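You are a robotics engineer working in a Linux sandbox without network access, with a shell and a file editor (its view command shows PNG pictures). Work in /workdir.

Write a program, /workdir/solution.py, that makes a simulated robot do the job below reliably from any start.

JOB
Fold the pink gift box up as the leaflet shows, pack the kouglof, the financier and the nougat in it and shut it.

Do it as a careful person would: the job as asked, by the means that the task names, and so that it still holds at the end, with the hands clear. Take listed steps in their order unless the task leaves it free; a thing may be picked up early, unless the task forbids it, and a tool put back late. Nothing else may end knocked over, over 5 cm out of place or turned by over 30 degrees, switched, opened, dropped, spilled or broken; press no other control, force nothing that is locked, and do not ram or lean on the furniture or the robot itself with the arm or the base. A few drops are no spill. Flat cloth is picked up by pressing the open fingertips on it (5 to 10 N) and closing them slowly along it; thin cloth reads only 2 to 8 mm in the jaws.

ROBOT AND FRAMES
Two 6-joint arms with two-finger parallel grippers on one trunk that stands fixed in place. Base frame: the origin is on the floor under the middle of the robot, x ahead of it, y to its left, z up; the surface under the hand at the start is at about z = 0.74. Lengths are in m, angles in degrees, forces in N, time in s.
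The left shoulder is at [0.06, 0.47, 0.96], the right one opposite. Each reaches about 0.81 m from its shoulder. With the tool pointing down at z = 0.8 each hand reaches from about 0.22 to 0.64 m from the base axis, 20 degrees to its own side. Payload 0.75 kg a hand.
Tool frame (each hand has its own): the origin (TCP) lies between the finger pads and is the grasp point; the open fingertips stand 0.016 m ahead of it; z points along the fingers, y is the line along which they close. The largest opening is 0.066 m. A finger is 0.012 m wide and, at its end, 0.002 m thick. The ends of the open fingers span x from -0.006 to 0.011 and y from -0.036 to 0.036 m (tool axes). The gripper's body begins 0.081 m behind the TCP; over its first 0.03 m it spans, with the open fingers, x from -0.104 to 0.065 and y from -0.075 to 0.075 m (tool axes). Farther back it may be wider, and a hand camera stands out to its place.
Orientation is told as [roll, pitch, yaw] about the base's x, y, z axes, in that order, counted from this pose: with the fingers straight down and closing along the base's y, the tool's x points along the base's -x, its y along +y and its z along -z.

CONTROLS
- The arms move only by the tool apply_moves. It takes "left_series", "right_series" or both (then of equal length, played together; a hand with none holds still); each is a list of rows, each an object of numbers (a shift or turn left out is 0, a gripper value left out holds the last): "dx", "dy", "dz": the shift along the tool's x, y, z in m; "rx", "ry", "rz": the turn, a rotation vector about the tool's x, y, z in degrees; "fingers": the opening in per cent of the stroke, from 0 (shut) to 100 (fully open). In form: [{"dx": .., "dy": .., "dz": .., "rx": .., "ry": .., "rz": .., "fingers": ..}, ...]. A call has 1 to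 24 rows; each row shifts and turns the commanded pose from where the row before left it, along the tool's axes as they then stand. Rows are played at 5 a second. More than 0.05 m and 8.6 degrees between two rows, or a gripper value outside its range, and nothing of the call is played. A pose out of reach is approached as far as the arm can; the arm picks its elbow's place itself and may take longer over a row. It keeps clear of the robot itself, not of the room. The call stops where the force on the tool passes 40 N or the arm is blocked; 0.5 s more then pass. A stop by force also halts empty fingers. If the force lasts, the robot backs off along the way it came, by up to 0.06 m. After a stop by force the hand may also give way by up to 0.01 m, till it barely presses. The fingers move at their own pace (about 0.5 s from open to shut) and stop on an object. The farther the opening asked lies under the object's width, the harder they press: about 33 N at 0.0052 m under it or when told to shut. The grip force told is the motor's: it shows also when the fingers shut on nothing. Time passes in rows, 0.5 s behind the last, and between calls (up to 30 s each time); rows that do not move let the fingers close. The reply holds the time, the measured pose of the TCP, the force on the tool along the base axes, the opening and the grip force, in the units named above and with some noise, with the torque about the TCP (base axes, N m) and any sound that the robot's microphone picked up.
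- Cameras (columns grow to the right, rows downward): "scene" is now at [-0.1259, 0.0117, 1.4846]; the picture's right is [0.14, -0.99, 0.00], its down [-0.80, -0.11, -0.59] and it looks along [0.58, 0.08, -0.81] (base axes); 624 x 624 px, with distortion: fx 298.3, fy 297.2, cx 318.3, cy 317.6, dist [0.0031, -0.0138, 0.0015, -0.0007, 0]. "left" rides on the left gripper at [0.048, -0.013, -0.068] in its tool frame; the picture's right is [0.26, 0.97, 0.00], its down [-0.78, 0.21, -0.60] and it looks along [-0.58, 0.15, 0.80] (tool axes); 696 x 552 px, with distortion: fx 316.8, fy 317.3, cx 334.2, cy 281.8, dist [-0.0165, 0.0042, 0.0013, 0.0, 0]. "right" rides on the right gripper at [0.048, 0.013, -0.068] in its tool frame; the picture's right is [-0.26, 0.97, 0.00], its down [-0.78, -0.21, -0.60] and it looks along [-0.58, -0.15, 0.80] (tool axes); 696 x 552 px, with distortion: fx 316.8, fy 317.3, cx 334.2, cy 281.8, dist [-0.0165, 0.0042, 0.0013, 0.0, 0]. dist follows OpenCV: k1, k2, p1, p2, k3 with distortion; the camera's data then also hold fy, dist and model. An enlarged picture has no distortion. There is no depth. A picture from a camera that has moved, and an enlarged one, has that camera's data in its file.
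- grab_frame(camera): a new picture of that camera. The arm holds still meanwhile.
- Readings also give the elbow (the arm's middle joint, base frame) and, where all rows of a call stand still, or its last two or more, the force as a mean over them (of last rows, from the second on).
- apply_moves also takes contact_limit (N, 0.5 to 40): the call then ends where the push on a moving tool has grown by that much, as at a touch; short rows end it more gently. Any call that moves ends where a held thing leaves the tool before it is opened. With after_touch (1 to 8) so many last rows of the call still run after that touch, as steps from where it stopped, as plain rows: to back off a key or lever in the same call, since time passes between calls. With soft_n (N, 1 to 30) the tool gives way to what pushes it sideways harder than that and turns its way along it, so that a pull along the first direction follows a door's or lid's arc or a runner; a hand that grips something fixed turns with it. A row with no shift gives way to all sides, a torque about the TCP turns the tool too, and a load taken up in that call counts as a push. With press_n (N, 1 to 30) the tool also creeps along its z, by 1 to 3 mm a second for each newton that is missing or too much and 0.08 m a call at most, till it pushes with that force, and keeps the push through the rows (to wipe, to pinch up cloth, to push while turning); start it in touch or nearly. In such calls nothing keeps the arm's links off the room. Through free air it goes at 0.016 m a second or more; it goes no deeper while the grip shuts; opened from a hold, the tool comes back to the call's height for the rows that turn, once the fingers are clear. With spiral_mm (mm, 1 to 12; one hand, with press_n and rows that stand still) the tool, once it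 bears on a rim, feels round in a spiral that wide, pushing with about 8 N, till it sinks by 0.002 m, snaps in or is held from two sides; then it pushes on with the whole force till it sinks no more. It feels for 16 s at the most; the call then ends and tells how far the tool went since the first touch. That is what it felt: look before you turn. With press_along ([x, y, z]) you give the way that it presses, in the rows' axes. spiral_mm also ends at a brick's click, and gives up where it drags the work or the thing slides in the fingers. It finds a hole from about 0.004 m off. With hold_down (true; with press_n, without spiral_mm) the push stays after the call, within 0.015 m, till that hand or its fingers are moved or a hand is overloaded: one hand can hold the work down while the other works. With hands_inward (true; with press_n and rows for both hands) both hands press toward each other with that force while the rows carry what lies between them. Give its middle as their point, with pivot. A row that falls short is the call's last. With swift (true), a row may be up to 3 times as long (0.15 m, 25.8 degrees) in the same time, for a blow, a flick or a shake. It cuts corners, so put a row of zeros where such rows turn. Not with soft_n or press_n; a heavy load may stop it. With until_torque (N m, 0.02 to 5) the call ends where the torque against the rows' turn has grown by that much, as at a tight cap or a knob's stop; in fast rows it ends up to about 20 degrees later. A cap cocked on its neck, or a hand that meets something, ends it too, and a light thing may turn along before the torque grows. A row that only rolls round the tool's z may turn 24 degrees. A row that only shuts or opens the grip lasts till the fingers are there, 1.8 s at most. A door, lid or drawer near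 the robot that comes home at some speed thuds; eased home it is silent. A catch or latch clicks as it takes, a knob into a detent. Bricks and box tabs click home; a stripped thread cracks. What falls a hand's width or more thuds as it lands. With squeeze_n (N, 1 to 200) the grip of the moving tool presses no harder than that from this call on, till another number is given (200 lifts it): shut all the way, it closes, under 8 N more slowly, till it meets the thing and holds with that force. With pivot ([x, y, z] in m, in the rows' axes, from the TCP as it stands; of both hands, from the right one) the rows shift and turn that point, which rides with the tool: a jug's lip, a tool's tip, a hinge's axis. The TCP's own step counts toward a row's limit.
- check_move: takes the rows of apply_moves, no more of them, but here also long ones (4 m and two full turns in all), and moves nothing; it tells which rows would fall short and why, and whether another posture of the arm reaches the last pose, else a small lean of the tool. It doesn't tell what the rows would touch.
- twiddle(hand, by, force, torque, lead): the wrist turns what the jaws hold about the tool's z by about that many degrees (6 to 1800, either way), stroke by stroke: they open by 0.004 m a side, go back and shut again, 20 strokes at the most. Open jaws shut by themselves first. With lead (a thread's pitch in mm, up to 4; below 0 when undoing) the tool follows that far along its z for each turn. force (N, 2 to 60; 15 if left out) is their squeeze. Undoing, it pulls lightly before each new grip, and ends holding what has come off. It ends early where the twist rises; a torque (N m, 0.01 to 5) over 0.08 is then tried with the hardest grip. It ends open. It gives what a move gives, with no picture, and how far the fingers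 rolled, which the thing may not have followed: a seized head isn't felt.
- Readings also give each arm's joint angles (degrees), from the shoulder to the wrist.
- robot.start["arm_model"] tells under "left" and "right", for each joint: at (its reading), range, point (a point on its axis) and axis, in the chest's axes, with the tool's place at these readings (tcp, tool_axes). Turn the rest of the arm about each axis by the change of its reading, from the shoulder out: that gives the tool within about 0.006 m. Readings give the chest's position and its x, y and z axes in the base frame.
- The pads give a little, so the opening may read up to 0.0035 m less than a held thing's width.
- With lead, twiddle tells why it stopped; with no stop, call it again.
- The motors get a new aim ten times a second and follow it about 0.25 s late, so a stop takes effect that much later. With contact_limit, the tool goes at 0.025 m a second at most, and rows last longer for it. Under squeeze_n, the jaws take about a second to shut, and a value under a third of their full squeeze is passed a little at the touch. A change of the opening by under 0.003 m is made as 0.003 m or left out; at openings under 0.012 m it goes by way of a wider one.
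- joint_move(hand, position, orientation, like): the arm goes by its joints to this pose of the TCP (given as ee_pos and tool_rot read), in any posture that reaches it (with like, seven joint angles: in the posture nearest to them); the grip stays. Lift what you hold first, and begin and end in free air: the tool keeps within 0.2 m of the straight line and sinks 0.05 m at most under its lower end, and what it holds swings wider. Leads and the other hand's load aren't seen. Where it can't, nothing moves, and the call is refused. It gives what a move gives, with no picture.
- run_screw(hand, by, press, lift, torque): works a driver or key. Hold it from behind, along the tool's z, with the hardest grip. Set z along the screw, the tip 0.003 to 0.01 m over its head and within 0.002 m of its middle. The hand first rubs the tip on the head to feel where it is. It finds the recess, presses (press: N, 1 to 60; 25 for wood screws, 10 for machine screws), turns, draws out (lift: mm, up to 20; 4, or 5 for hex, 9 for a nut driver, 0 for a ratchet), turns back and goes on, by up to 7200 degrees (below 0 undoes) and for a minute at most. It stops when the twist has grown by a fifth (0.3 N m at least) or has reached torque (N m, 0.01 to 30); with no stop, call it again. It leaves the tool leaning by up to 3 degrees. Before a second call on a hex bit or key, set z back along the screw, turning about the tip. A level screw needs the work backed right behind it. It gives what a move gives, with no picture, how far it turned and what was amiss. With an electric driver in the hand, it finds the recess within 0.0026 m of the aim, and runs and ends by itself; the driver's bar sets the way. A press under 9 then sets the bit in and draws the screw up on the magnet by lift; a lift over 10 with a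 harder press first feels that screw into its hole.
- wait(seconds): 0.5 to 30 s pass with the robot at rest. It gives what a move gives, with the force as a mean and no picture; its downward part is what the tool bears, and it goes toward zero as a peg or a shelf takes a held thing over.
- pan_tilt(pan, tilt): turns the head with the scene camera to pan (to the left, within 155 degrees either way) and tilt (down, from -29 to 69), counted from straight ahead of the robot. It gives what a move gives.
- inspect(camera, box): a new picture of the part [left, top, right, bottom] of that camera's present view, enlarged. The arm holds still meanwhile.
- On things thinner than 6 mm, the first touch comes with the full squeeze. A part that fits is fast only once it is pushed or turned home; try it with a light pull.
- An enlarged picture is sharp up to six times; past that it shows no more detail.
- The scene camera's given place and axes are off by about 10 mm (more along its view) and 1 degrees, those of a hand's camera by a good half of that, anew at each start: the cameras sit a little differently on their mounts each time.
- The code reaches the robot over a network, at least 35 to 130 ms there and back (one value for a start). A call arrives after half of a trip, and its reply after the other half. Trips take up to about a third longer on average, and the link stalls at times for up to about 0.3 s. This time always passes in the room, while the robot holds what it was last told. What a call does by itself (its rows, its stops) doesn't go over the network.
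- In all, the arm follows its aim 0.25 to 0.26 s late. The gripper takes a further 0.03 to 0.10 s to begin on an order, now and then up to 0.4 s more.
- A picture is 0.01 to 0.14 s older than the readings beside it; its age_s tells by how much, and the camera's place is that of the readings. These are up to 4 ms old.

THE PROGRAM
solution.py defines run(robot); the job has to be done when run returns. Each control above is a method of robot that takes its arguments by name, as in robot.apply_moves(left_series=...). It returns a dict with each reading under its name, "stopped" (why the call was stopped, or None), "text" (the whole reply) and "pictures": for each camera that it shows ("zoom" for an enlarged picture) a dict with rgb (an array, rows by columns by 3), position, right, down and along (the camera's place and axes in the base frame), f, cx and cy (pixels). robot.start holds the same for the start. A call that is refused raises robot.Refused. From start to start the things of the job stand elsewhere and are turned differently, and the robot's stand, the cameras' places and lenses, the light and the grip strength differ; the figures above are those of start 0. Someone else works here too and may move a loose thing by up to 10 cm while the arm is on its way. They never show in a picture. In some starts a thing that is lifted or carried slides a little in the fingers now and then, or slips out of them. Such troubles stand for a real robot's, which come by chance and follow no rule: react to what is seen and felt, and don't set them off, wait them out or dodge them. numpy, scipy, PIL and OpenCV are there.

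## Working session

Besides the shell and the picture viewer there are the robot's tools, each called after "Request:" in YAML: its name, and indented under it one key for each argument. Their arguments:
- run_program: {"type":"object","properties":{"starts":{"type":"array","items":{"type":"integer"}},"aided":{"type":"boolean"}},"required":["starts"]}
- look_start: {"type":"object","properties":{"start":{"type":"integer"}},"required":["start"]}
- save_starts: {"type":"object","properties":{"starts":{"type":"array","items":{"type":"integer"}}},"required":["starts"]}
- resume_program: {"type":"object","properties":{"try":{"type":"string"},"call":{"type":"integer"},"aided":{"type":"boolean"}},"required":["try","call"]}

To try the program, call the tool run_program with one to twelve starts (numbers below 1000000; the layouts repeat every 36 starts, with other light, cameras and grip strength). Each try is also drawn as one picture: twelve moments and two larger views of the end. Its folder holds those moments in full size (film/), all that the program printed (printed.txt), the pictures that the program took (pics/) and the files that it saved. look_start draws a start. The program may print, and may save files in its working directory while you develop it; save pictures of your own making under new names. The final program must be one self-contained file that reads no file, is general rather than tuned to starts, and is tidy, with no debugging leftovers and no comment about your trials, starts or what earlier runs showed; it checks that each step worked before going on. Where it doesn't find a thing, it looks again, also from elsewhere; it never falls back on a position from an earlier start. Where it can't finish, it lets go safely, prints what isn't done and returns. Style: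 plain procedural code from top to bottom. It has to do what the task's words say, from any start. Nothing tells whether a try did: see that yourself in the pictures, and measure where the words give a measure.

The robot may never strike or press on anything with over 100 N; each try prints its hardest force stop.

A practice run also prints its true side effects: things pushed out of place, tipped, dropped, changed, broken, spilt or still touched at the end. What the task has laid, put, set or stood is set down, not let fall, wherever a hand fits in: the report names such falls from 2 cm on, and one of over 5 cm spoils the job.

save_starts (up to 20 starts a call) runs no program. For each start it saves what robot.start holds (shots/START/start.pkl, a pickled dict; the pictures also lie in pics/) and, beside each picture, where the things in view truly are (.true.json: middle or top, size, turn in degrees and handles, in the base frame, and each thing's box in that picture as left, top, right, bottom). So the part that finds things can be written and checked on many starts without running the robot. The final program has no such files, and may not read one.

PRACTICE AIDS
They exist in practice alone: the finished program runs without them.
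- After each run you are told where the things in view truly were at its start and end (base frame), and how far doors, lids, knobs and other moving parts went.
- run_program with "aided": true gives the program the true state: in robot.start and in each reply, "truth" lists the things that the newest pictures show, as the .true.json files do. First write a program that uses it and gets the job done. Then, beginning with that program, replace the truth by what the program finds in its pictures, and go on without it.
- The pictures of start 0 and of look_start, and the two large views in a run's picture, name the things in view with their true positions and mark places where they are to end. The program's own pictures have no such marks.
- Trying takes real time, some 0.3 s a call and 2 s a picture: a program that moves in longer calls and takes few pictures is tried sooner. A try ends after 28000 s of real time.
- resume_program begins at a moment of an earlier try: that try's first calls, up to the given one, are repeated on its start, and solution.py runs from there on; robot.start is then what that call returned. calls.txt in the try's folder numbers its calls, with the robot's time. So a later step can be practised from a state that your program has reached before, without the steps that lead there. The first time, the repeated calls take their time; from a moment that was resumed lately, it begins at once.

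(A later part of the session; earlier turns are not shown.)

```bash
cd /workdir/src; cat e_fold.py
```

```text
# ---------------------------------------------------------------- folding

LID_PARTS = ("lid", "flap", "left wing", "right wing")


def level(hand, w, edge, reach, shove):
    """Press both open fingertips down, the outer one on the table; return the elevation and depth at which both bear."""
    def outer_share():
        axis = np.cross(w((1, 0), 90, 0).pose[0] - w((0, 0), 90, 0).pose[0], Z)
        return 1000 * np.array(state.reading[hand + "_moment"]) @ axis / (OPEN / 2)

    arrive(hand, w((edge + 5, 8), 86, OPEN, 1))
    idle, depth = outer_share(), -2
    move(hand, w((edge + 5, 0.5), 86, OPEN, 1), w((edge + 5, 0.5), 86, OPEN, 1, (0, -2)),
         *[w((reach, 0.5), 86, OPEN, 1, (-shove, -n)) for n in (3, 6, 9, 12, 14, 16, 18)], step=3)
    for elevation in np.arange(86, 91, 0.5):
        move(hand, w((reach, -1.5 - depth), elevation, OPEN, 1, (-shove, -20)), step=3)
        if outer_share() - idle < -0.4 * force(hand)[2] < -6:
            break
        depth += np.clip((23 - force(hand)[2]) / 4, 0, 2) - (force(hand)[2] > 32)
    return elevation, depth


def tip_up(hand, name, frame, edge, top=130):
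    """Pinch a flat panel between its edge and the card behind its crease, and tip it so that its edge stays off the table.

    If the other hand holds the box, the outer finger is first drawn against the edge, which gives it a deeper bite.
    """
    w = crease_frame(*frame)
    reach, shove = (edge - 2, 4) if state.holds else (edge + 5, 0)
    heel, span = reach - OPEN, edge - reach + OPEN
    elevation, depth = level(hand, w, edge, reach, shove)
    move(hand, *[w((heel, 1.5 - depth), elevation, 49, -1, (-shove, -21), span)] * 4, step=2, squeeze_n=18)
    for elevation in np.arange(94, top + 1, 4):
        move(hand, w((heel, 2 - depth), elevation, 47, -1, (-shove, -21 - shove / 2), span - 2), angle=3)
        if gap(hand) < 48.5:
            break
        if elevation in (98, top):
            rest(4)
        depth += np.clip((24 - force(hand)[2]) / 8, -1, 1)
    held = gap(hand)
    move(hand, w((heel, 2), elevation, held, -1), w((heel, 9), elevation, OPEN, -1, width=held), squeeze_n=200)
    move(hand, w((heel, 30), elevation, OPEN, -1), w((heel, 50), 90, OPEN, -1))
    state.box[name] = 20
    look({name: (0, 36)})


def lift_lid():
    """Hook the flap's edge, pinch the lid and swing it up, which sets the back wall well off the table."""
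    w, flap = crease_frame("back", 0, 180), state.box["flap"]
    edge = chain_point((157.5, 0), (51.8, flap))

    def hooked(share):
        elevation = 78 - 25 * share
        tip = chain_point((57.8, 28 * share), (99.7, 20 * share), (51.8, flap + 6 * share))
        return w(tip - polar(edge[1] + 8 * share, elevation), elevation, OPEN, 1, (-2, 0.5))

    def pinched(back, lid, opening, newtons=0, reach=83, tip=0):
        point = chain_point((57.8, back), (reach, lid)) + polar(1.5 * tip, back + lid - 90)
        return w(point, back + lid, opening, tip, polar(newtons, back + lid + 90))

    arrive("left", w((edge[0] + 10, 4), 78, OPEN, 1), 0, 45)
    move("left", w((edge[0] + 8, 0), 78, OPEN, 1), w((edge[0] - 4, 0), 78, OPEN, 1, (-2, 0)), step=4)
    move("left", *[hooked(share) for share in steps(0, 1, 0.05)])
    move("left", pinched(28, 20, OPEN, 2, 113, 1), pinched(28, 20, OPEN, 2, 83, 1), step=8)
    move("left", pinched(28, 20, 3, 0, 83, 1), *[pinched(28, 20, 0)] * 3)
    if gap("left") < 0.8:
        raise Trouble("the lid is not between the fingers")
    move("left", *[pinched(back, lid, 0, newtons, 97) for back, lid, newtons in ((60, 14, 3), (80, 12, 4), (100, 10, 5))],
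         step=12, angle=5)
    rest(4)
    move("left", pinched(75, 5, 0, 1, 97), pinched(50, 4, 0, 0, 97), step=20)
    move("left", pinched(50, 4, 50, 0, 97), w(polar(228, 52), 62, 50))
    state.box.update(back=48, lid=5)
    look({"back": (0, 75), "lid": (-15, 30), "flap": (0, 36)})


def overfold_back():
    """Reach in behind the lid, down to the back wall, and push that wall over."""
    w, back = crease_frame("back", 0, 180), max(state.box["back"], 46)
    entry = min(48, state.box["back"] + 0.7 * state.box["lid"] - 4)

    def behind(radius, angle, elevation, newtons=0, frame=w):
        return frame(polar(radius, angle) + polar(3.5, angle - 90), elevation, 45, -1, polar(newtons, angle + 90))

    def plan(offset, elevation):
        aside = crease_frame("back", offset, 180)
        return [behind(228, entry + 4, elevation + 2, 0, aside), behind(226, entry, elevation, 0, aside),
                behind(192, entry, elevation - 2, 0, aside), behind(165, 62, 60, 1), behind(135, 74, 56, 2)]

    keys = plan(*easiest("left", plan, (0, -30), (64, 70, 76), ignore=LID_PARTS))
    travel("left", keys[0])
    move("left", *keys[1:], behind(110, 78, 52, 2), w(polar(57.8, back) + (9, 28), 52, 40, -1), step=20)
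    move("left", w(polar(57.8, back) + (5, 5), 52, 40, -1), behind(47, back + 10, 54, 3), step=6)
    move("left", *[behind(46, a, np.interp(a, (60, 95, 147), (55, 58, 63)), np.interp(a, (60, 95, 147), (4, 5, 12)))
                   for a in steps(back + 10, 147, 5)], step=5)
    insist("left")
    rest(11)
    move("left", behind(50, 120, 60, 3), behind(50, 95, 58), behind(55, 75, 55), step=10)
    move("left", backed(here("left"), 130))
    clear_hands()
    state.box.update({"back": 86, "lid": -24, "flap": 14, "left back ear": -21, "right back ear": -21})
    look({"back": (30, 100), "lid": (-45, 15), "flap": (-10, 36), "left back ear": (-45, 0), "right back ear": (-45, 0)})


def fold_front():
    """Hook the front wall's edge with the outer finger and fold the wall over."""
    start = state.box["front"]

    def plan(offset, side):
        w = crease_frame("front", offset, 0, side)

        def hooked(angle):
            depth = np.interp(angle, (20, 50), (start - 2, 15))
            tip = polar(57.3, angle) - polar(depth, 78) if angle < 78 else polar(57.3 - depth, angle)
            return w(tip + polar(1.5, angle - 90), np.interp(angle, (90, 145), (78, 66)),
                     np.interp(angle, (50, 90), (OPEN, 40)), 1,
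                     polar(np.interp(angle, (20, 45, 90, 147), (3, 4, 6, 9)), max(angle, 55) + 90))

        entry = [w((66, 7), 78, OPEN, 1), w((64, 2), 78, OPEN, 1), w((52, 2), 78, OPEN, 1, (-2, 0))]
        return (entry if start < 40 else [hooked(start - 20)] * 3) + [hooked(angle) for angle in steps(start, 147, 4)]

    keys = plan(*easiest("left", lambda *how: plan(*how)[::4], (55, 45, 35), (-8, 0, -16, 8, -24), ignore=["front"]))
    arrive("left", keys[0], 0, 70)
    move("left", *keys[1:3], step=3)
    move("left", *keys[3:], step=5)
    insist("left")
    rest(11)
    move("left", *[key(*k.pose, k.opening) for k in keys[-2:-18:-3]])
    move("left", backed(here("left"), 40))
    state.box.update({"front": 87, "left front ear": -14, "right front ear": -14})
    look({"front": (0, 100), "left front ear": (-24, 3), "right front ear": (-24, 3)},
         {"left front ear": 0, "right front ear": 0})


def fold_ear(hand, wall):
    """Poke an ear round into the box with the shut fingertips."""
    name, out, front = hand + " " + wall + " ear", -HANDS[hand], 1 if wall == "front" else -1
    start = state.box[name]

    def behind(angle, how, clear=0, newtons=0):
        axes, shift = placements({**state.box, name: angle})[name]
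        azimuth, swerve, tilt, camera = how
        azimuth = front * (swerve * angle / 140 - azimuth)
        return key(shift + axes @ vec(out * 141, -front * 70, -4 - clear),
                   stance(azimuth if out > 0 else 180 - azimuth, tilt, camera), 0, axes[:, 2] * newtons)

    how = easiest(hand, lambda *how: [behind(start, how, 17)] + [behind(angle, how) for angle in (50, 100, 140)],
                  (25, 10, -5), (25, 50, 0), (38, 30, 46, 20, 54), range(0, 360, 45), ignore=[name])
    arrive(hand, behind(start, how, 17), 60, 0)
    move(hand, *[behind(a, how, 0, np.interp(a, (0, 140), (1, 3))) for a in steps(start, 140, 8)], step=6)
    rest(9)
    move(hand, *[behind(a, how) for a in steps(140, 85, 12)], behind(80, how, 8))
    move(hand, backed(here(hand), 60))
    state.box[name] = 85
    look({wall: (55, 100), name: (-30, 115)})


def side_frame(hand, plan, spins=(0,)):
    """The frame across a side wall's crease in which the hand has most room for plan(frame)."""
    def frame(camera, lean, spin):
        return crease_frame(hand + " outer", -4 - lean / 3, camera, -lean * np.sign(camera), spin)

    strip = [hand + part for part in (" outer", " top", " inner", " front ear", " back ear")]
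    return frame(*easiest(hand, lambda *how: plan(frame(*how)), (90, -90), (8, 0, 16, 24, -8), spins, ignore=strip))


def raise_side(hand):
    """Hook the side strip's end with the outer finger and bend the strip up."""
    edge, height = chain_point((65, 0), (55.8, state.box[hand + " inner"])) * (1, 0.25)

    def plan(w):
        entry = [w((edge + 9, height + 4), 66, OPEN, 1), w((edge + 7, height), 66, OPEN, 1),
                 w((edge - 9, height), 66, OPEN, 1, (-2, 0))]
        return entry + [
            w(polar(radius, angle), 66 - angle / 6, np.interp(angle, (35, 80), (OPEN, 45)), 1, polar(3, max(angle, 50) + 90))
            for radius, angle in ((104, 8), (95, 20), (85, 35), (76, 50), (72, 65), (72, 80), (72, 91))]

    w = side_frame(hand, plan)
    keys = plan(w)
    arrive(hand, keys[0], 0, 60)
    move(hand, *keys[1:], step=6)
    rest(5)
    move(hand, w(polar(72, 70), 53, 45, 1), w(polar(80, 42), 55, 45, 1), step=10)
    move(hand, backed(here(hand), 70))
    state.box.update({hand + " outer": 38, hand + " top": 1, hand + " inner": 38})
    look({hand + " outer": (0, 60), hand + " inner": (0, 70)})


def square_back(hand):
    """Pinch an ear and use it as a lever to stand the sagging back wall upright."""
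    name, out, start = hand + " back ear", -HANDS[hand], state.box["back"]

    def spot(angle, ear):
        axes, shift = placements({**state.box, "back": angle, name: ear})[name]
        return shift + axes @ vec(out * 134, 78, CARD / 2), axes

    def plan(slant, sign):
        def pinched(angle, opening, newtons=0, ear=97):
            point, axes = spot(angle, ear)
            return key(point, tool_axes(axes @ vec(out * sin(slant), cos(slant), 0), sign * axes[:, 2]), opening,
                       newtons * unit(spot(angle + 1, ear)[0] - point))

        # The ear is turned well in first, so that its corner comes down on the floor and not on the side wall.
        return [backed(pinched(start, 30, 0, 90), 55), pinched(start, 30, 0, 90), pinched(start, 0),
                *[pinched(94, 0, 12)] * 2, pinched(88, 0), pinched(88, 24, 0, 92)]

    keys = plan(*easiest(hand, plan, (20, 10, 30, 0, 35), (1, -1), ignore=[name]))
    arrive(hand, keys[0], 0, 20)
    move(hand, keys[1], step=15)
    grip(hand, 15)
    move(hand, *keys[2:5], step=3, angle=4)
    rest(8)
    move(hand, *keys[5:], keys[6], backed(keys[6], 70), step=15, squeeze_n=200)
    state.box["back"] = 87
    look({"back": (70, 95), hand + " outer": (0, 60)})


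def crease_top(hand):
    """Stand a side wall up, and fold its narrow top down with the ends of the shut fingers."""
    outer, top = state.box[hand + " outer"], state.box[hand + " top"]

    def plan(w):
        def behind(angle, newtons):
            point = polar(np.interp(angle, (outer, 92), (63, 68.5)), angle) - polar(TIP_HALF_WIDTH, 136)
            return w(point, 46, 0, 0, polar(newtons, angle + 90))

        def pressed(angle, wall, elevation, newtons, heading):
            ridge = chain_point((58.1, wall), (6.9, max(top, angle)))
            return w(ridge + polar(1.6, elevation), elevation, 0, 0, polar(newtons, heading))

        return [behind(outer - 12, 0), *[behind(angle, 3) for angle in np.linspace(outer, 92, 4)],
                *[pressed(*how) for how in ((0, 90, 46, 10, 220), (15, 90, 46, 22, 222), (35, 90, 55, 25, 232),
                                            (55, 90, 68, 24, 252), (70, 88, 80, 24, 268), (92, 87, 92, 27, 270))]]

    w = side_frame(hand, plan, (90, -90, 60, -60))
    keys = plan(w)
    arrive(hand, keys[0], 50, 0)
    move(hand, *keys[1:5], step=6)
    settle(hand, 1.2, along(1, 0, 0))
    move(hand, *[k for k in keys[5:-1] for _ in range(2)], step=3, angle=3)
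    settle(hand, 1.5, Z)
    move(hand, keys[-1], keys[-1], step=3, angle=3)
    insist(hand, 4)
    rest(6)
    move(hand, w((-3, 63), 90, 0), w((10, 100), 80, 0), step=10)
    state.box.update({hand + " outer": 53, hand + " top": 53})
    look({hand + " outer": (20, 85), hand + " top": (0, 80)})


def roll_over(hand):
    """Roll a side wall's inner half over the ears, squeeze it until its tab is over the slot, and stroke it down."""
    def plan(w):
        def rolled(angle, reach, elevation):
            tip = vec(-6, 59) + polar(reach, angle) + polar(1.5, angle - 90)
            return w(tip, elevation, (1 - tip[0]) / sin(elevation), -1, polar(3, angle + 90) - (4, 0))

        rolling = [w((62, 30), 42, OPEN, 1), *[w(polar(48, a), 42, OPEN, 1, polar(2.5, a + 90)) for a in (48, 68)],
                   w((1, 46), 46, 60, 1, (-4, 0)),
                   *[rolled(*how) for how in ((180, 28, 55), (200, 28, 60), (220, 30, 68), (235, 34, 79), (245, 42, 88))]]
        return (rolling if state.box[hand + " outer"] < 80 else [w((-3.5, 70), 90, 36)]) + [w((1.5, 11), 90, 28, 1, (-2, 0))]

    w = side_frame(hand, plan)
    keys = plan(w)
    arrive(hand, keys[0], 50, 0)
    move(hand, *keys[1:], step=5, angle=4)
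    move(hand, *[w((1.5, 11), 90, opening, 1, (0, 1)) for opening in (20, 14, 10) for _ in range(3)],
         *[w((-3.5, 11), 90, 0)] * 4, squeeze_n=20)
    move(hand, *[w((-3.5, 11), 90, 0)] * 4, *[w((-3.5, 7), 90, 0, 0, (0, -12))] * 7, step=1.5, squeeze_n=5)
    move(hand, w((-3.5, 7), 90, 14), w((-3.5, 7), 90, 26), w((-3.5, 80), 90, 26), w((10, 110), 80, 26), squeeze_n=200)
    parts = [hand + part for part in (" outer", " top", " inner")]
    state.box.update(zip(parts, (90, 80, 99)))
    look({parts[0]: (40, 92)}, dict(zip(parts, (52, 46, 68))))


def click_home(hand):
    """Press on a side wall's top until its tab is in the slot."""
    def plan(w):
        return [w((-6, 72), 86, 0), w((-6, 62), 86, 0), *[w((-6, 58), 86, 0, 0, (0, -n)) for n in (8, 16, 22, 22)]]

    w = side_frame(hand, plan, (90, -90, 60, -60))
    keys = plan(w)
    arrive(hand, keys[0], 30, 0)
    move(hand, *keys[1:], step=3)
    move(hand, keys[1], w((0, 100), 80, 0), step=12)
    state.box.update({hand + " top": 86, hand + " inner": 93})
    look({hand + " outer": (40, 92)})


def wing_frame(hand, slant, sign):
    """A function that gives waypoints at a wing's crease, for a hand that slants from that crease by `slant`.

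    It takes the front fingertip's place (outward, forward), the angle by which the jaws are turned
    forward about the crease, and the opening.
    """
    out = -HANDS[hand]
    axes, shift = placements(state.box)["lid"]
    origin, outward, upward, ahead = shift + axes @ vec(out * 97.3, 168, CARD / 2), out * axes[:, 0], axes[:, 1], axes[:, 2]

    def waypoint(place, angle, opening, push=(0, 0)):
        along_jaws, across = outward * cos(angle) + ahead * sin(angle), ahead * cos(angle) - outward * sin(angle)
        return key(origin + outward * place[0] + ahead * place[1] - across * opening / 2,
                   tool_axes(along_jaws * sin(slant) + upward * cos(slant), sign * across), opening,
                   outward * push[0] + ahead * push[1])

    return waypoint


def bend_wing(hand):
    """Take a wing of the lid loosely between the fingers and turn it forward, as far as the arm reaches."""
    start = state.box[hand + " wing"]

    def plan(top, *how):
        w = wing_frame(hand, *how)

        def straddled(angle, opening):
            return w(polar(16, angle) + polar(opening / 2, angle + 90), angle, opening)

        return [straddled(start, 44), *[straddled(angle, 8) for angle in (start, *steps(start, top, 12))],
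                straddled(0.7 * top, 8), straddled(0.57 * top, 30)]

    how = easiest(hand, plan, (92, 80), (45, 35, 60), (1, -1), ignore=[hand + " wing"])
    keys = plan(*how)
    arrive(hand, keys[0], 60, 0)
    move(hand, *keys[1:-2], step=8)
    rest(2)
    move(hand, *keys[-2:], backed(keys[-1], 60))
    state.box[hand + " wing"] = 0.6 * (how[0] - 17)
    look({hand + " wing": (0, 80)})


def pinch_wing(hand):
    """Roll a bent wing over onto the lid and pinch it there, so that it stays folded."""
    start = state.box[hand + " wing"]

    def plan(*how):
        w = wing_frame(hand, *how)

        def rolled(angle, reach):
            tip = polar(reach, angle) + polar(1.5, angle - 90) + (4, 0)
            behind_lid = np.interp(angle, (55, 80, 115, 140), (2.5, 8, 8, 2.5))
            return w(tip, 0, tip[1] + behind_lid, polar(3, angle + 90) * (1, 0))

        return [w((58, 10), 0, 14), w((38, 12), 0, 14.5), rolled(start, 33),
                *[rolled(angle, 35) for angle in steps(start, 160, 15)], w((-32, 11), 0, 12.5)]

    keys = plan(*easiest(hand, plan, (60, 50, 70, 40), (1, -1), ignore=[hand + " wing", "lid"]))
    arrive(hand, keys[0], 40, 0)
    move(hand, *keys[1:6], step=6)
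    move(hand, *keys[6:], step=6, squeeze_n=12)
    rest(8)
    move(hand, *[key(*k.pose, k.opening) for k in keys[-2:-8:-1]], backed(keys[-7], 70), squeeze_n=200)
    state.box[hand + " wing"] = 100
    look({hand + " wing": (0, 125)})


def bend_flap(hand):
    """Take the lid's flap loosely between the fingers and turn it forward."""
    lid, start = state.box["back"] + state.box["lid"], state.box["flap"]

    def plan(offset, camera, side):
        w = crease_frame("back", offset, camera, side)

        def straddled(leaning, angle, opening):
            return w(vec(0, 57.8) + chain_point((99.7, leaning), (16, angle)), leaning + angle, opening)

        return [straddled(lid, start, 44), straddled(lid, start, 8),
                *[straddled(np.interp(angle, (start, 75), (lid, 42)), angle, 8) for angle in steps(start, 108, 12)],
                straddled(55, 72, 8), straddled(62, 58, 30)]

    keys = plan(*easiest(hand, plan, (10, -20, -50), (180, 0), (0, 15, -15), ignore=LID_PARTS))
    arrive(hand, keys[0], 60, 0)
    move(hand, *keys[1:6], step=8)
    move(hand, *keys[6:-2], step=8)
    rest(2)
    move(hand, *keys[-2:], backed(keys[-1], 60))
    state.box.update(lid=-25, flap=47)
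    look({"lid": (-50, 10), "flap": (0, 80)})
```

```bash
cd /workdir/src; cat g_job.py
```

```text
# ---------------------------------------------------------------- the job

FALLEN = 50


def back_out(hand):
    """Let go of whatever the fingers pinch, and draw the hand back by the first way that is free."""
    start = here(hand)
    start.opening = state.arms[hand].opening = max(start.opening, min(OPEN, gap(hand) + 10) if gap(hand) > 0.8 else 0)
    for length, height in ((70, 15), (30, 60), (50, 0)):
        with contextlib.suppress(Trouble):
            move(hand, *[here(hand)] * 2)
            return move(hand, backed(here(hand), length, height), step=10, squeeze_n=200)


def withdraw():
    """After a mishap: put back a cake that is still held, and take both hands out of the way."""
    with contextlib.suppress(Trouble):
        if state.carrying:
            set_down(state.carrying.origin)
    state.carrying = None
    for _ in range(3):
        for hand in HANDS:
            if hand not in state.holds and state.arms[hand].aim[0][2] < TABLE + 230:
                back_out(hand)
        with contextlib.suppress(Trouble):
            return clear_hands()
        state.holds.clear()


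def keep_place():
    """Bring the box to the place chosen for the present work, unless it is there or its lid overhangs the front wall."""
    for _ in range(4):
        leeway, covered = (20, state.box["lid"] + state.box["flap"] > 55) if "front" in state.standing else (33, False)
        if state.station is None or covered or spread_of(state.station - place()) < leeway:
            return
        if state.box["back"] > 15:
            carry(state.station)
        else:
            slide(state.station, {"right": [(150, 0), (125, 75), (85, -20), (70, 130)],
                                  "left": [(-60, 60), (-85, 0), (-60, 130)]})


def work_at(wish, weights=(2, 1, 12), brink=65, reach=695):
    """Choose the box's place for the next steps, as near to a wished one as there is room."""
    state.wish = vec(max(wish[0], min(state.front_edge + brink, 400)), *wish[1:]), weights, brink, reach
    state.bad_places, state.bad_choices = [], []
    state.station = station(*state.wish)


def achieve(what, done, step, hinges=None, tries=4, recheck=None):
    """Repeat a step until its result shows, with other stances and at last at another place.

    `hinges` gives the ranges of those that a mishap may leave anywhere.
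    """
    for left in range(tries, 0, -1):
        if done():
            return
        if any(state.box[wall] < FALLEN for wall in state.standing):
            raise Trouble("a wall has fallen back")
        if left == 2 < tries and state.wish:
            state.bad_places.append(place())
            state.station = station(*state.wish)
        try:
            state.choices = []
            keep_place()
            step()
            if done():
                return
            clear_hands()
        except Trouble as trouble:
            print("While %s: %s." % (what, trouble))
            state.bad_choices += state.choices[-1:]
            withdraw()
        look(hinges, suspects=HINGES)
        if recheck:
            recheck()
    if not done():
        raise Trouble(what + " did not work")


def bent(name, angle):
    return lambda: state.box[name] > angle


def get_ready():
    """Calibrate both hands and survey the table."""
    calibrate("left")
    survey_table()
    state.front_edge = min(c[:, 0].min() for c in corners(state.box))
    if np.hypot(*(at(150, 0, 0) - shoulder("right"))[:2]) > 660 or at(150, 0, 0)[0] < 240:
        goal = station(vec(310, 180, state.box["yaw"]), (1, 1, 50))
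        achieve("drawing the blank nearer", lambda: np.hypot(*(goal - place())[:2]) < 30,
                lambda: slide(goal, {"left": [(0, 35)]}))
    calibrate("right")


def raise_back():
    def hold_floor():
        hold("right", 85, -20, 25, (-30, -40), (43,), (-90,))

    def tip_flap():
        hold_floor()
        tip_up("left", "flap", ("back", -20, 180), 209.3)

    def lift():
        achieve("tipping the flap up", bent("flap", 11), tip_flap, {"flap": (0, 36)}, 6)
        hold_floor()
        lift_lid()

    def overfold():
        hold_floor()
        overfold_back()

    if "back" in state.standing:
        return
    work_at((np.clip(state.leaflet - 295, 275, 310), 205, -62), (2, 1, 15), 0, np.inf)
    hinges = {"back": (0, 100), "lid": (-45, 90), "flap": (-25, 36)}
    achieve("lifting the lid", bent("back", 28), lift, hinges)
    achieve("folding the back wall", bent("back", 76), overfold, hinges)
    state.standing.add("back")


def raise_front():
    def hold_floor():
        hold("right", 135, 5, 27, (-15, 0, -30), (30, 36, 41), (-90,))

    def fold():
        hold_floor()
        fold_front()

    if "front" in state.standing:
        return
    work_at((380, 160, -107), (4, 1, 9))
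    for name, frame, *how in (("right inner", ("right outer", -28, -90, 16), 120.8),
                              ("left inner", ("left outer", -28, -90, 16), 120.8),
                              ("front", ("front", -95, 180, 16), 57.3, 126)):
        achieve("tipping the %s wall up" % name, bent(name, 11), lambda: tip_up("left", name, frame, *how), {name: (0, 36)}, 6)
    achieve("folding the front wall", bent("front", 76), fold, {"front": (0, 100)})
    state.standing.add("front")


def hold_opposite(hand):
    """Hold the box so that this hand can work at the ears and the strip of its side."""
    if hand == "right":
        # The fingers stand right behind the front wall, which would else give way before its ear does.
        hold("left", -30, -36, 25, (180,), (8, 14, 20), (0,), ignore=["front"])
    else:
        hold("right", 30, 0, 25, (0, -45, -90), (8, 14, 20, 26), (180, 0, -90, 90))


def turn_ear(hand, wall):
    """Fold an ear in, and once more if it stays well short of square."""
    def fold():
        hold_opposite(hand)
        fold_ear(hand, wall)

    name = "%s %s ear" % (hand, wall)
    achieve("folding the " + name, bent(name, 66), fold, {name: (-30, 105)})
    with contextlib.suppress(Trouble):
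        achieve("squaring the " + name, bent(name, 80), fold, {name: (-30, 105)}, 1)


def raise_strip(hand):
    """Turn both ears of one side in and bend that side's strip up."""
    def bend():
        # Where only the strip's end has risen, an ear stands on its root.
        for wall in ("front", "back") * (state.box[hand + " inner"] > 35):
            hold_opposite(hand)
            fold_ear(hand, wall)
        hold_opposite(hand)
        raise_side(hand)

    turn_ear(hand, "front")
    turn_ear(hand, "back")
    achieve("raising the %s side" % hand, bent(hand + " outer", 22), bend, {hand + " outer": (0, 60), hand + " inner": (0, 70)})


def hold_beside(hand):
    """Hold the box so that this hand can work at its side wall."""
    if hand == "right":
        hold("left", -65, -10, 22, (-135, -90, 180), (14, 8, 20), (0, 45, 90, -45))
    else:
        hold("right", 50, -5, 22, (0, -25, -45), (8, 14, 20), (90, 180, -90))


def stand_back_wall():
    """Try to stand the back wall upright by either ear, since the ears of a sagging wall stand in the side walls' way."""
    def square():
        hand = next(hands) if state.box["right inner"] < 55 else "left"
        turn_ear(hand, "back")
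        hold_beside(hand)
        square_back(hand)

    hands = iter(("right", "left"))
    with contextlib.suppress(Trouble):
        achieve("standing the back wall up", bent("back", 84), square, {"back": (60, 100)}, 2)


def lock_side(hand):
    """Roll a side wall over the ears until its tab clicks into the floor."""
    def lock():
        if not closed():
            if not state.locked:
                stand_back_wall()
            if state.box[hand + " top"] < 30:
                raise_strip(hand)
            hold_beside(hand)
            crease_top(hand)
            if state.box[hand + " outer"] < 25:
                return
        hold_beside(hand)
        roll_over(hand)
        if closed():
            click_home(hand)

    def locked():
        return hand + " outer" in state.locked or state.clicks > clicks and closed()

    clicks, closed = state.clicks, bent(hand + " outer", 80)
    achieve("locking the %s wall" % hand, locked, lock,
            {hand + " outer": (0, 92), hand + " top": (0, 100), hand + " inner": (0, 120)}, 6)
    angles = {hand + " outer": 89.5, hand + " top": 87, hand + " inner": 92, hand + " front ear": 89.5, hand + " back ear": 89.5}
    if hand == "left":
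        angles.update(front=89.6, back=89.6)
    state.box.update(angles)
    state.locked.update(angles)


def fold_wing(hand):
    def fold():
        if hand == "right":
            hold("left", -20, -8, 22, (-135, 180, -90), (8, 14, 0), (180, 90, 0, -90))
        else:
            hold_beside(hand)
        if state.box[hand + " wing"] < 25:
            bend_wing(hand)
        pinch_wing(hand)

    achieve("folding the %s wing" % hand, bent(hand + " wing", 84), fold, {hand + " wing": (0, 125)})


def fold_walls():
    raise_back()
    raise_front()
    work_at((365, 140, -93))
    raise_strip("right")
    work_at((330, 110, -81))
    lock_side("right")
    work_at((330, 110, -97))
    raise_strip("left")
    lock_side("left")
    fold_wing("left")
    fold_wing("right")


def start_over(trouble):
    print("The folding is taken up anew: %s." % trouble)
    withdraw()
    look(suspects=HINGES)
    state.standing = {wall for wall in state.standing if state.box[wall] >= FALLEN}


def fold_box():
    """Fold the blank up; after a setback, go through the steps again and pass over those whose result still shows."""
    for _ in range(2):
        try:
            return fold_walls()
        except Trouble as trouble:
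            start_over(trouble)
    fold_walls()


def pack_cakes():
    def packed():
        clear_hands()
        return all([inside_box(find_cake(name).foot) for name in CAKES])

    def pack_the_rest():
        for name in CAKES:
            if not inside_box(state.cakes[name].foot):
                pack(name)

    work_at((315, 50, -42), (3, 1.5, 1.5), 35, np.inf)
    state.cakes, obstacles, state.obstacles = {}, state.obstacles, state.fixtures
    achieve("packing the cakes", packed, pack_the_rest, tries=6)
    state.obstacles = obstacles


def shut_box():
    def bend():
        hold_wall()
        bend_flap("left")

    def tuck():
        achieve("bending the flap", lambda: state.box["flap"] > 36 or state.box["lid"] > 20, bend, hinges)
        hold_wall()
        shut_lid()

    work_at((335, 110, -85))
    hinges = {"lid": (-50, 93), "flap": (0, 100)}
    for _ in range(3):
        achieve("tucking the flap in", bent("lid", 68), tuck, hinges, recheck=look_at_lid)
        press_lid()
        if state.box["lid"] > 82:
            return clear_hands()
    raise Trouble("the lid does not stay shut")


def run(robot):
    undone = {"folding the box": fold_box, "packing the cakes": pack_cakes, "shutting the box": shut_box}
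    try:
        begin(robot)
        get_ready()
        for name, step in list(undone.items()):
            step()
            del undone[name]
        print("The box is folded, packed and shut.")
    except Trouble as trouble:
        print("Not done: %s (%s)." % (", ".join(undone), trouble))
        withdraw()
```

```bash
cd /workdir/src; cat f_pack.py
```

```text
# ---------------------------------------------------------------- carrying, packing and shutting

PLACES = {"financier": (-53, 11), "kouglof": (-2, 13), "nougat": (51, 15)}
LIKENESS = {"financier": 0.8, "kouglof": 0.6, "nougat": 0.84}


def grip(hand, newtons):
    """Shut the fingers gently until they hold what is between them."""
    state.arms[hand].opening = 0
    move(hand, *[here(hand)] * 4, squeeze_n=newtons)


def carry(goal):
    """Pinch the front wall, or the lid's flap as long as that wall is down, and slide the box to a new place."""
    name = "front" if "front" in state.standing else "flap"
    clear_hands()
    look({"front": (65, 98)} if name == "front" else {"lid": (-45, 30), "flap": (-10, 36)})
    way = route(goal)

    def pinch(u, tilt, camera, steeper):
        if name == "front":
            return key(at(u, -51.5 - 32 * cos(state.box["front"]), 32), stance(180, tilt, camera), 0)
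        angles = [state.box[hinge] for hinge in ("back", "lid", "flap")]
        w = crease_frame("back", u, camera, tilt * cos(180 - camera))
        return w(chain_point(*zip((57.8, 99.7, 24), angles)), sum(angles) + steeper, 0)

    def plan(*how):
        track = carried(pinch(*how), way[::2])
        return [backed(pinch(*how), 50), backed(track[-1], 50)] + track

    choices = (-40, 40), (0, 15), (180, 0), (0, 14) if name == "flap" else (0,)
    keys = plan(*easiest("left", plan, *choices, ignore=[name], way=way[::2]))[2:]
    arrive("left", key(*keys[0].pose, 34), 50, 0)
    grip("left", 12)
    if gap("left") < 0.8:
        raise Trouble("the card is not between the fingers")
    move("left", *keys[1:], keys[-1], step=12, angle=4)
    state.box.update(zip(("x", "y", "yaw"), goal))
    move("left", *[key(*keys[-1].pose, 24)] * 2, backed(key(*keys[-1].pose, 24), 50), squeeze_n=200)
    clear_hands()
    look()


def inside_box(foot):
    """Whether a cake's foot is on the box's floor."""
    u, v, _ = (foot - at(0, 0, 0)) @ turn(Z, state.box["yaw"])
    return abs(u) < 95 and abs(v) < 48


def sighted(view, name, near, reach):
    """Whether a picture shows a cake within `reach` of a place or where it last was; if so, its place is noted."""
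    cakes = [match_cake(view, name, match_cake(view, name, vec(*near[:2], DISH_TOP), reach).foot, 8)]
    if name in state.cakes:
        cakes.append(match_cake(view, name, state.cakes[name].foot, 14))
        cakes[-1].quality += 0.11
    cake = max(cakes, key=lambda cake: cake.quality)
    if cake.quality > LIKENESS[name]:
        state.cakes[name] = cake
    return cake.quality > LIKENESS[name]


def overlook(point):
    """A picture by the right hand's camera of a place on the table."""
    def plan(azimuth, tilt, spin):
        axes = tool_axes(direction(azimuth, tilt), direction(spin, 90))
        return [key(point - 120 * axes @ unit((-0.3, 0, 0.95)), axes, OPEN)]

    travel("right", plan(*easiest("right", plan, range(0, 360, 45), (15, 30), range(0, 360, 90)))[0])
    view = photograph("right")
    clear_hands()
    return view


def find_cake(name):
    """Look for a cake where it last was, on the dish and in the box, by the head and then by the hand, and at last all around."""
    def from_head(near):
        return close_up(rectangle(vec(*near[:2], DISH_TOP), 250, 250, 0), 40)

    likely = [state.dish.mean(0), at(0, 0, 0)]
    last = [state.cakes[name].foot] if name in state.cakes else []
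    around = [vec(x, y, TABLE) for x in (340, 540) for y in (-300, -100, 100, 300)]
    for picture, places in ((from_head, last + likely), (overlook, likely), (from_head, around)):
        if any(sighted(picture(near), name, near, 125) for near in places):
            return state.cakes[name]
    raise Trouble("the %s is not in sight" % name)


def cake_points(name):
    cake, (length, width, height) = state.cakes[name], CAKES[name]
    points = np.concatenate([filled(cake.foot + Z * z, length, width, cake.yaw, 6) for z in (height / 2, height)])
    return points[np.hypot(*(points - cake.foot).T[:2]) < (24 if name == "kouglof" else 40)]


def cake_key(foot, azimuth, tilt, flip, opening):
    """The waypoint at which the fingers are around a cake that stands on `foot`."""
    shaft = direction(azimuth, tilt)
    return key(foot + Z * (4 + TIP_HALF_WIDTH * sin(tilt)) - 7 * shaft * (1, 1, 0),
               tool_axes(shaft, flip * direction(azimuth + 90, 90)), opening)


def plan_cake(name):
    """The waypoints at the cake and at its place in the box that leave the hand most room."""
    cake, width, cloud = state.cakes[name], CAKES[name][1], box_points()
    others = np.concatenate([cake_points(other) for other in state.cakes if other != name] + [np.zeros((0, 3))])

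    def best(point, azimuths, tilt, flip, openings):
        keys = [cake_key(point, azimuth, tilt, flip, min(OPEN, width + more)) for azimuth in azimuths for more in openings]
        costs = [strain("right", [k, backed(k, 0, 35), backed(k, 0, 70)], cloud, 12)
                 + 8 * max(0, 5 - distance_to_hand(k, others)) ** 2 - k.opening for k in keys]
        return min(costs), keys[int(np.argmin(costs))]

    grips = cake.yaw + np.arange(0, 360, {"financier": 180, "kouglof": 30, "nougat": 90}[name])
    options = [(a + b + tilt / 2, taken, given) for tilt in range(6, 39, 4) for flip in (1, -1)
               for a, taken in [best(cake.foot, grips, tilt, flip, (20, 14, 9))]
               for b, given in [best(at(*PLACES[name], CARD + 1), state.box["yaw"] + vec(-90, -80, -100, -70), tilt, flip, (7,))]]
    return min(options, key=lambda option: option[0])[1:]


def hover_over(name):
    """Bring the right hand over a cake, going by its own camera; return the waypoints for taking and for giving."""
    for height in (50, 50, 75, 35):
        taken, _ = plan_cake(name)
        travel("right", backed(key(*taken.pose, OPEN), 0, height))
        settle("right")
        view, planned = photograph("right"), state.cakes[name]
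        for other, known in state.cakes.items():
            sighted(view, other, known.foot, 110)
        if state.cakes[name] is not planned and np.linalg.norm(state.cakes[name].foot - planned.foot) < 15:
            return plan_cake(name)
    raise Trouble("the %s is not under the hand" % name)


def set_down(goal):
    """Lower the cake in the right hand to a waypoint and let go of it."""
    shut = key(*goal.pose, 0)
    travel("right", backed(shut, 0, 76))
    settle("right")
    move("right", backed(shut, 0, 8), step=12)
    settle("right")
    move("right", shut, step=4)
    state.carrying, state.arms["right"].opening = None, goal.opening
    move("right", goal, goal, goal)
    move("right", backed(goal, 0, 76), step=15, squeeze_n=200)


def pack(name):
    """Take a cake and set it down in the box."""
    hand, width = "right", CAKES[name][1]
    taken, given = hover_over(name)
    travel(hand, backed(taken, 0, 35))
    settle(hand)
    move(hand, taken, step=12)
    settle(hand)
    move(hand, *[key(*taken.pose, width + 8)] * 2)
    grip(hand, 2.5)
    rest(0.5)
    if gap(hand) < 14:
        raise Trouble("the %s is not between the fingers" % name)
    state.carrying = SimpleNamespace(width=gap(hand), origin=taken)
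    given.opening = min(OPEN, max(given.opening, gap(hand) + 7))
    move(hand, backed(here(hand), 0, 45), step=12)
    set_down(given)
    state.cakes[name].foot = at(*PLACES[name], CARD + 1)


def hold_wall():
    """Press the box on the table at the top of its right wall, clear of the lid's way."""
    if holding("right", "wall"):
        return
    clear_hands()
    look()
    point = at(100, -15, 61)
    how = easiest("right", lambda *how: [key(point + Z * 5, stance(*how), 0)], (0, -15), (50, 56, 44), (0, 180),
                  folds={"lid": 20}, ignore=["right top", "right outer", "right inner", "right wing"])
    press("right", touching(point, stance(*how)), 20)
    state.holds["right"] = "wall"
    look()


def look_at_lid():
    """See how the lid stands.  From above, a lid that is ajar looks shut; from the side, the dark inside gives it away."""
    def plan(azimuth, tilt):
        axes = stance(azimuth, tilt, azimuth)
        return [key(at(-70, 0, 75) - axes @ vec(-50, 0, 140), axes, OPEN)]

    def shades(points):
        return sample(view.rgb[..., 0], project(view, points)[None])

    shut, ajar = {"lid": 88, "flap": 92}, {"lid": 50, "flap": 46}
    clear_hands()
    look({"lid": (-50, 93), "flap": (0, 110)}, {"lid": 10, "flap": 60}, ajar, shut)
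    seen = {name: state.box[name] for name in shut}
    if seen["lid"] < 30:
        return
    travel("left", plan(*easiest("left", plan, (185, 200, 170), (45, 38, 30)))[0])
    view = photograph("left")
    state.box = read_box(view, {**state.box, **shut}, {"lid": (66, 93)})
    wall = np.median(shades(np.array([at(-110, v, 30) for v in range(-30, 31, 10)])))
    if np.mean(shades(filled(at(0, -30, 60), 160, 20, state.box["yaw"])) < 0.6 * wall) > 0.2:
        state.box.update(seen if seen["lid"] < 62 else ajar)


def shut_lid():
    """Bring the lid down with its front edge between the fingers, which steer the flap in behind the front wall."""
    lid, flap = min(55, state.box["back"] + state.box["lid"] - 90), state.box["flap"]

    def plan(offset, side, camera):
        w = crease_frame("back", offset, 180, side, camera)

        def on_flap(lid, flap, elevation, newtons=0, clear=0, opening=56):
            reach = np.interp(flap, (70, 105), (42, 33))
            point = vec(0, 57.8) + chain_point((99.7, 90 + lid), (reach, flap)) + polar(1.5 + clear, lid + flap)
            return w(point, elevation, opening, -1, polar(newtons, 268 + 0.75 * lid))

        def on_both(lid):
            flap, elevation = np.interp(lid, (30, 55, 68), (105, 119, 113)), 74 + 0.38 * lid
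            return on_flap(lid, flap, elevation, 6.5, 0, 2 + 32 * sin(flap) / sin(elevation - lid))

        def on_lid(lid, reach, newtons):
            return w(vec(0, 57.8) + polar(reach, 90 + lid) + polar(1.5, lid), 92, OPEN, 1, (0, -newtons))

        start = lid - 8
        return [on_flap(lid, flap, 80, 0, 6), on_flap(max(0, start), flap + 9, 80, 2), on_flap(max(15, start), 86, 82, 4),
                on_flap(max(24, start), 98, 84, 5), *map(on_both, np.linspace(max(30, start), 68, 8)),
                on_lid(76, 46, 9), on_lid(82, 50, 10), on_lid(89, 52, 10)]

    keys = plan(*easiest("left", lambda *how: plan(*how)[::2], (50, 40, 30), (8, 0, 16), (180, 0), ignore=[*LID_PARTS, "front"]))
    arrive("left", keys[0], 50, 0)
    move("left", *keys[1:3], step=6)
    for waypoint in keys[3:-3]:
        move("left", waypoint, step=4)
        settle("left", 3)
        if np.linalg.norm(actual("left")[0] - waypoint.pose[0]) > 9:
            raise Trouble("the lid does not follow the hand")
    move("right", backed(here("right"), 20, 6), backed(here("right"), 60, 20), step=8)
    state.holds.clear()
    move("left", *keys[-3:], keys[-1], step=4)
    move("left", backed(here("left"), 0, 20), backed(here("left"), 0, 115), step=12)
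    look_at_lid()


def press_lid():
    """Press the lid home at its front edge."""
    def touch(*how):
        return touching(at(0, -38, 60), stance(*how))

    press("left", touch(*easiest("left", lambda *how: [backed(touch(*how), 0, 3)], (180,), (8, 16), (180, 0, 90))), 10)
    rest(3)
    look_at_lid()
```

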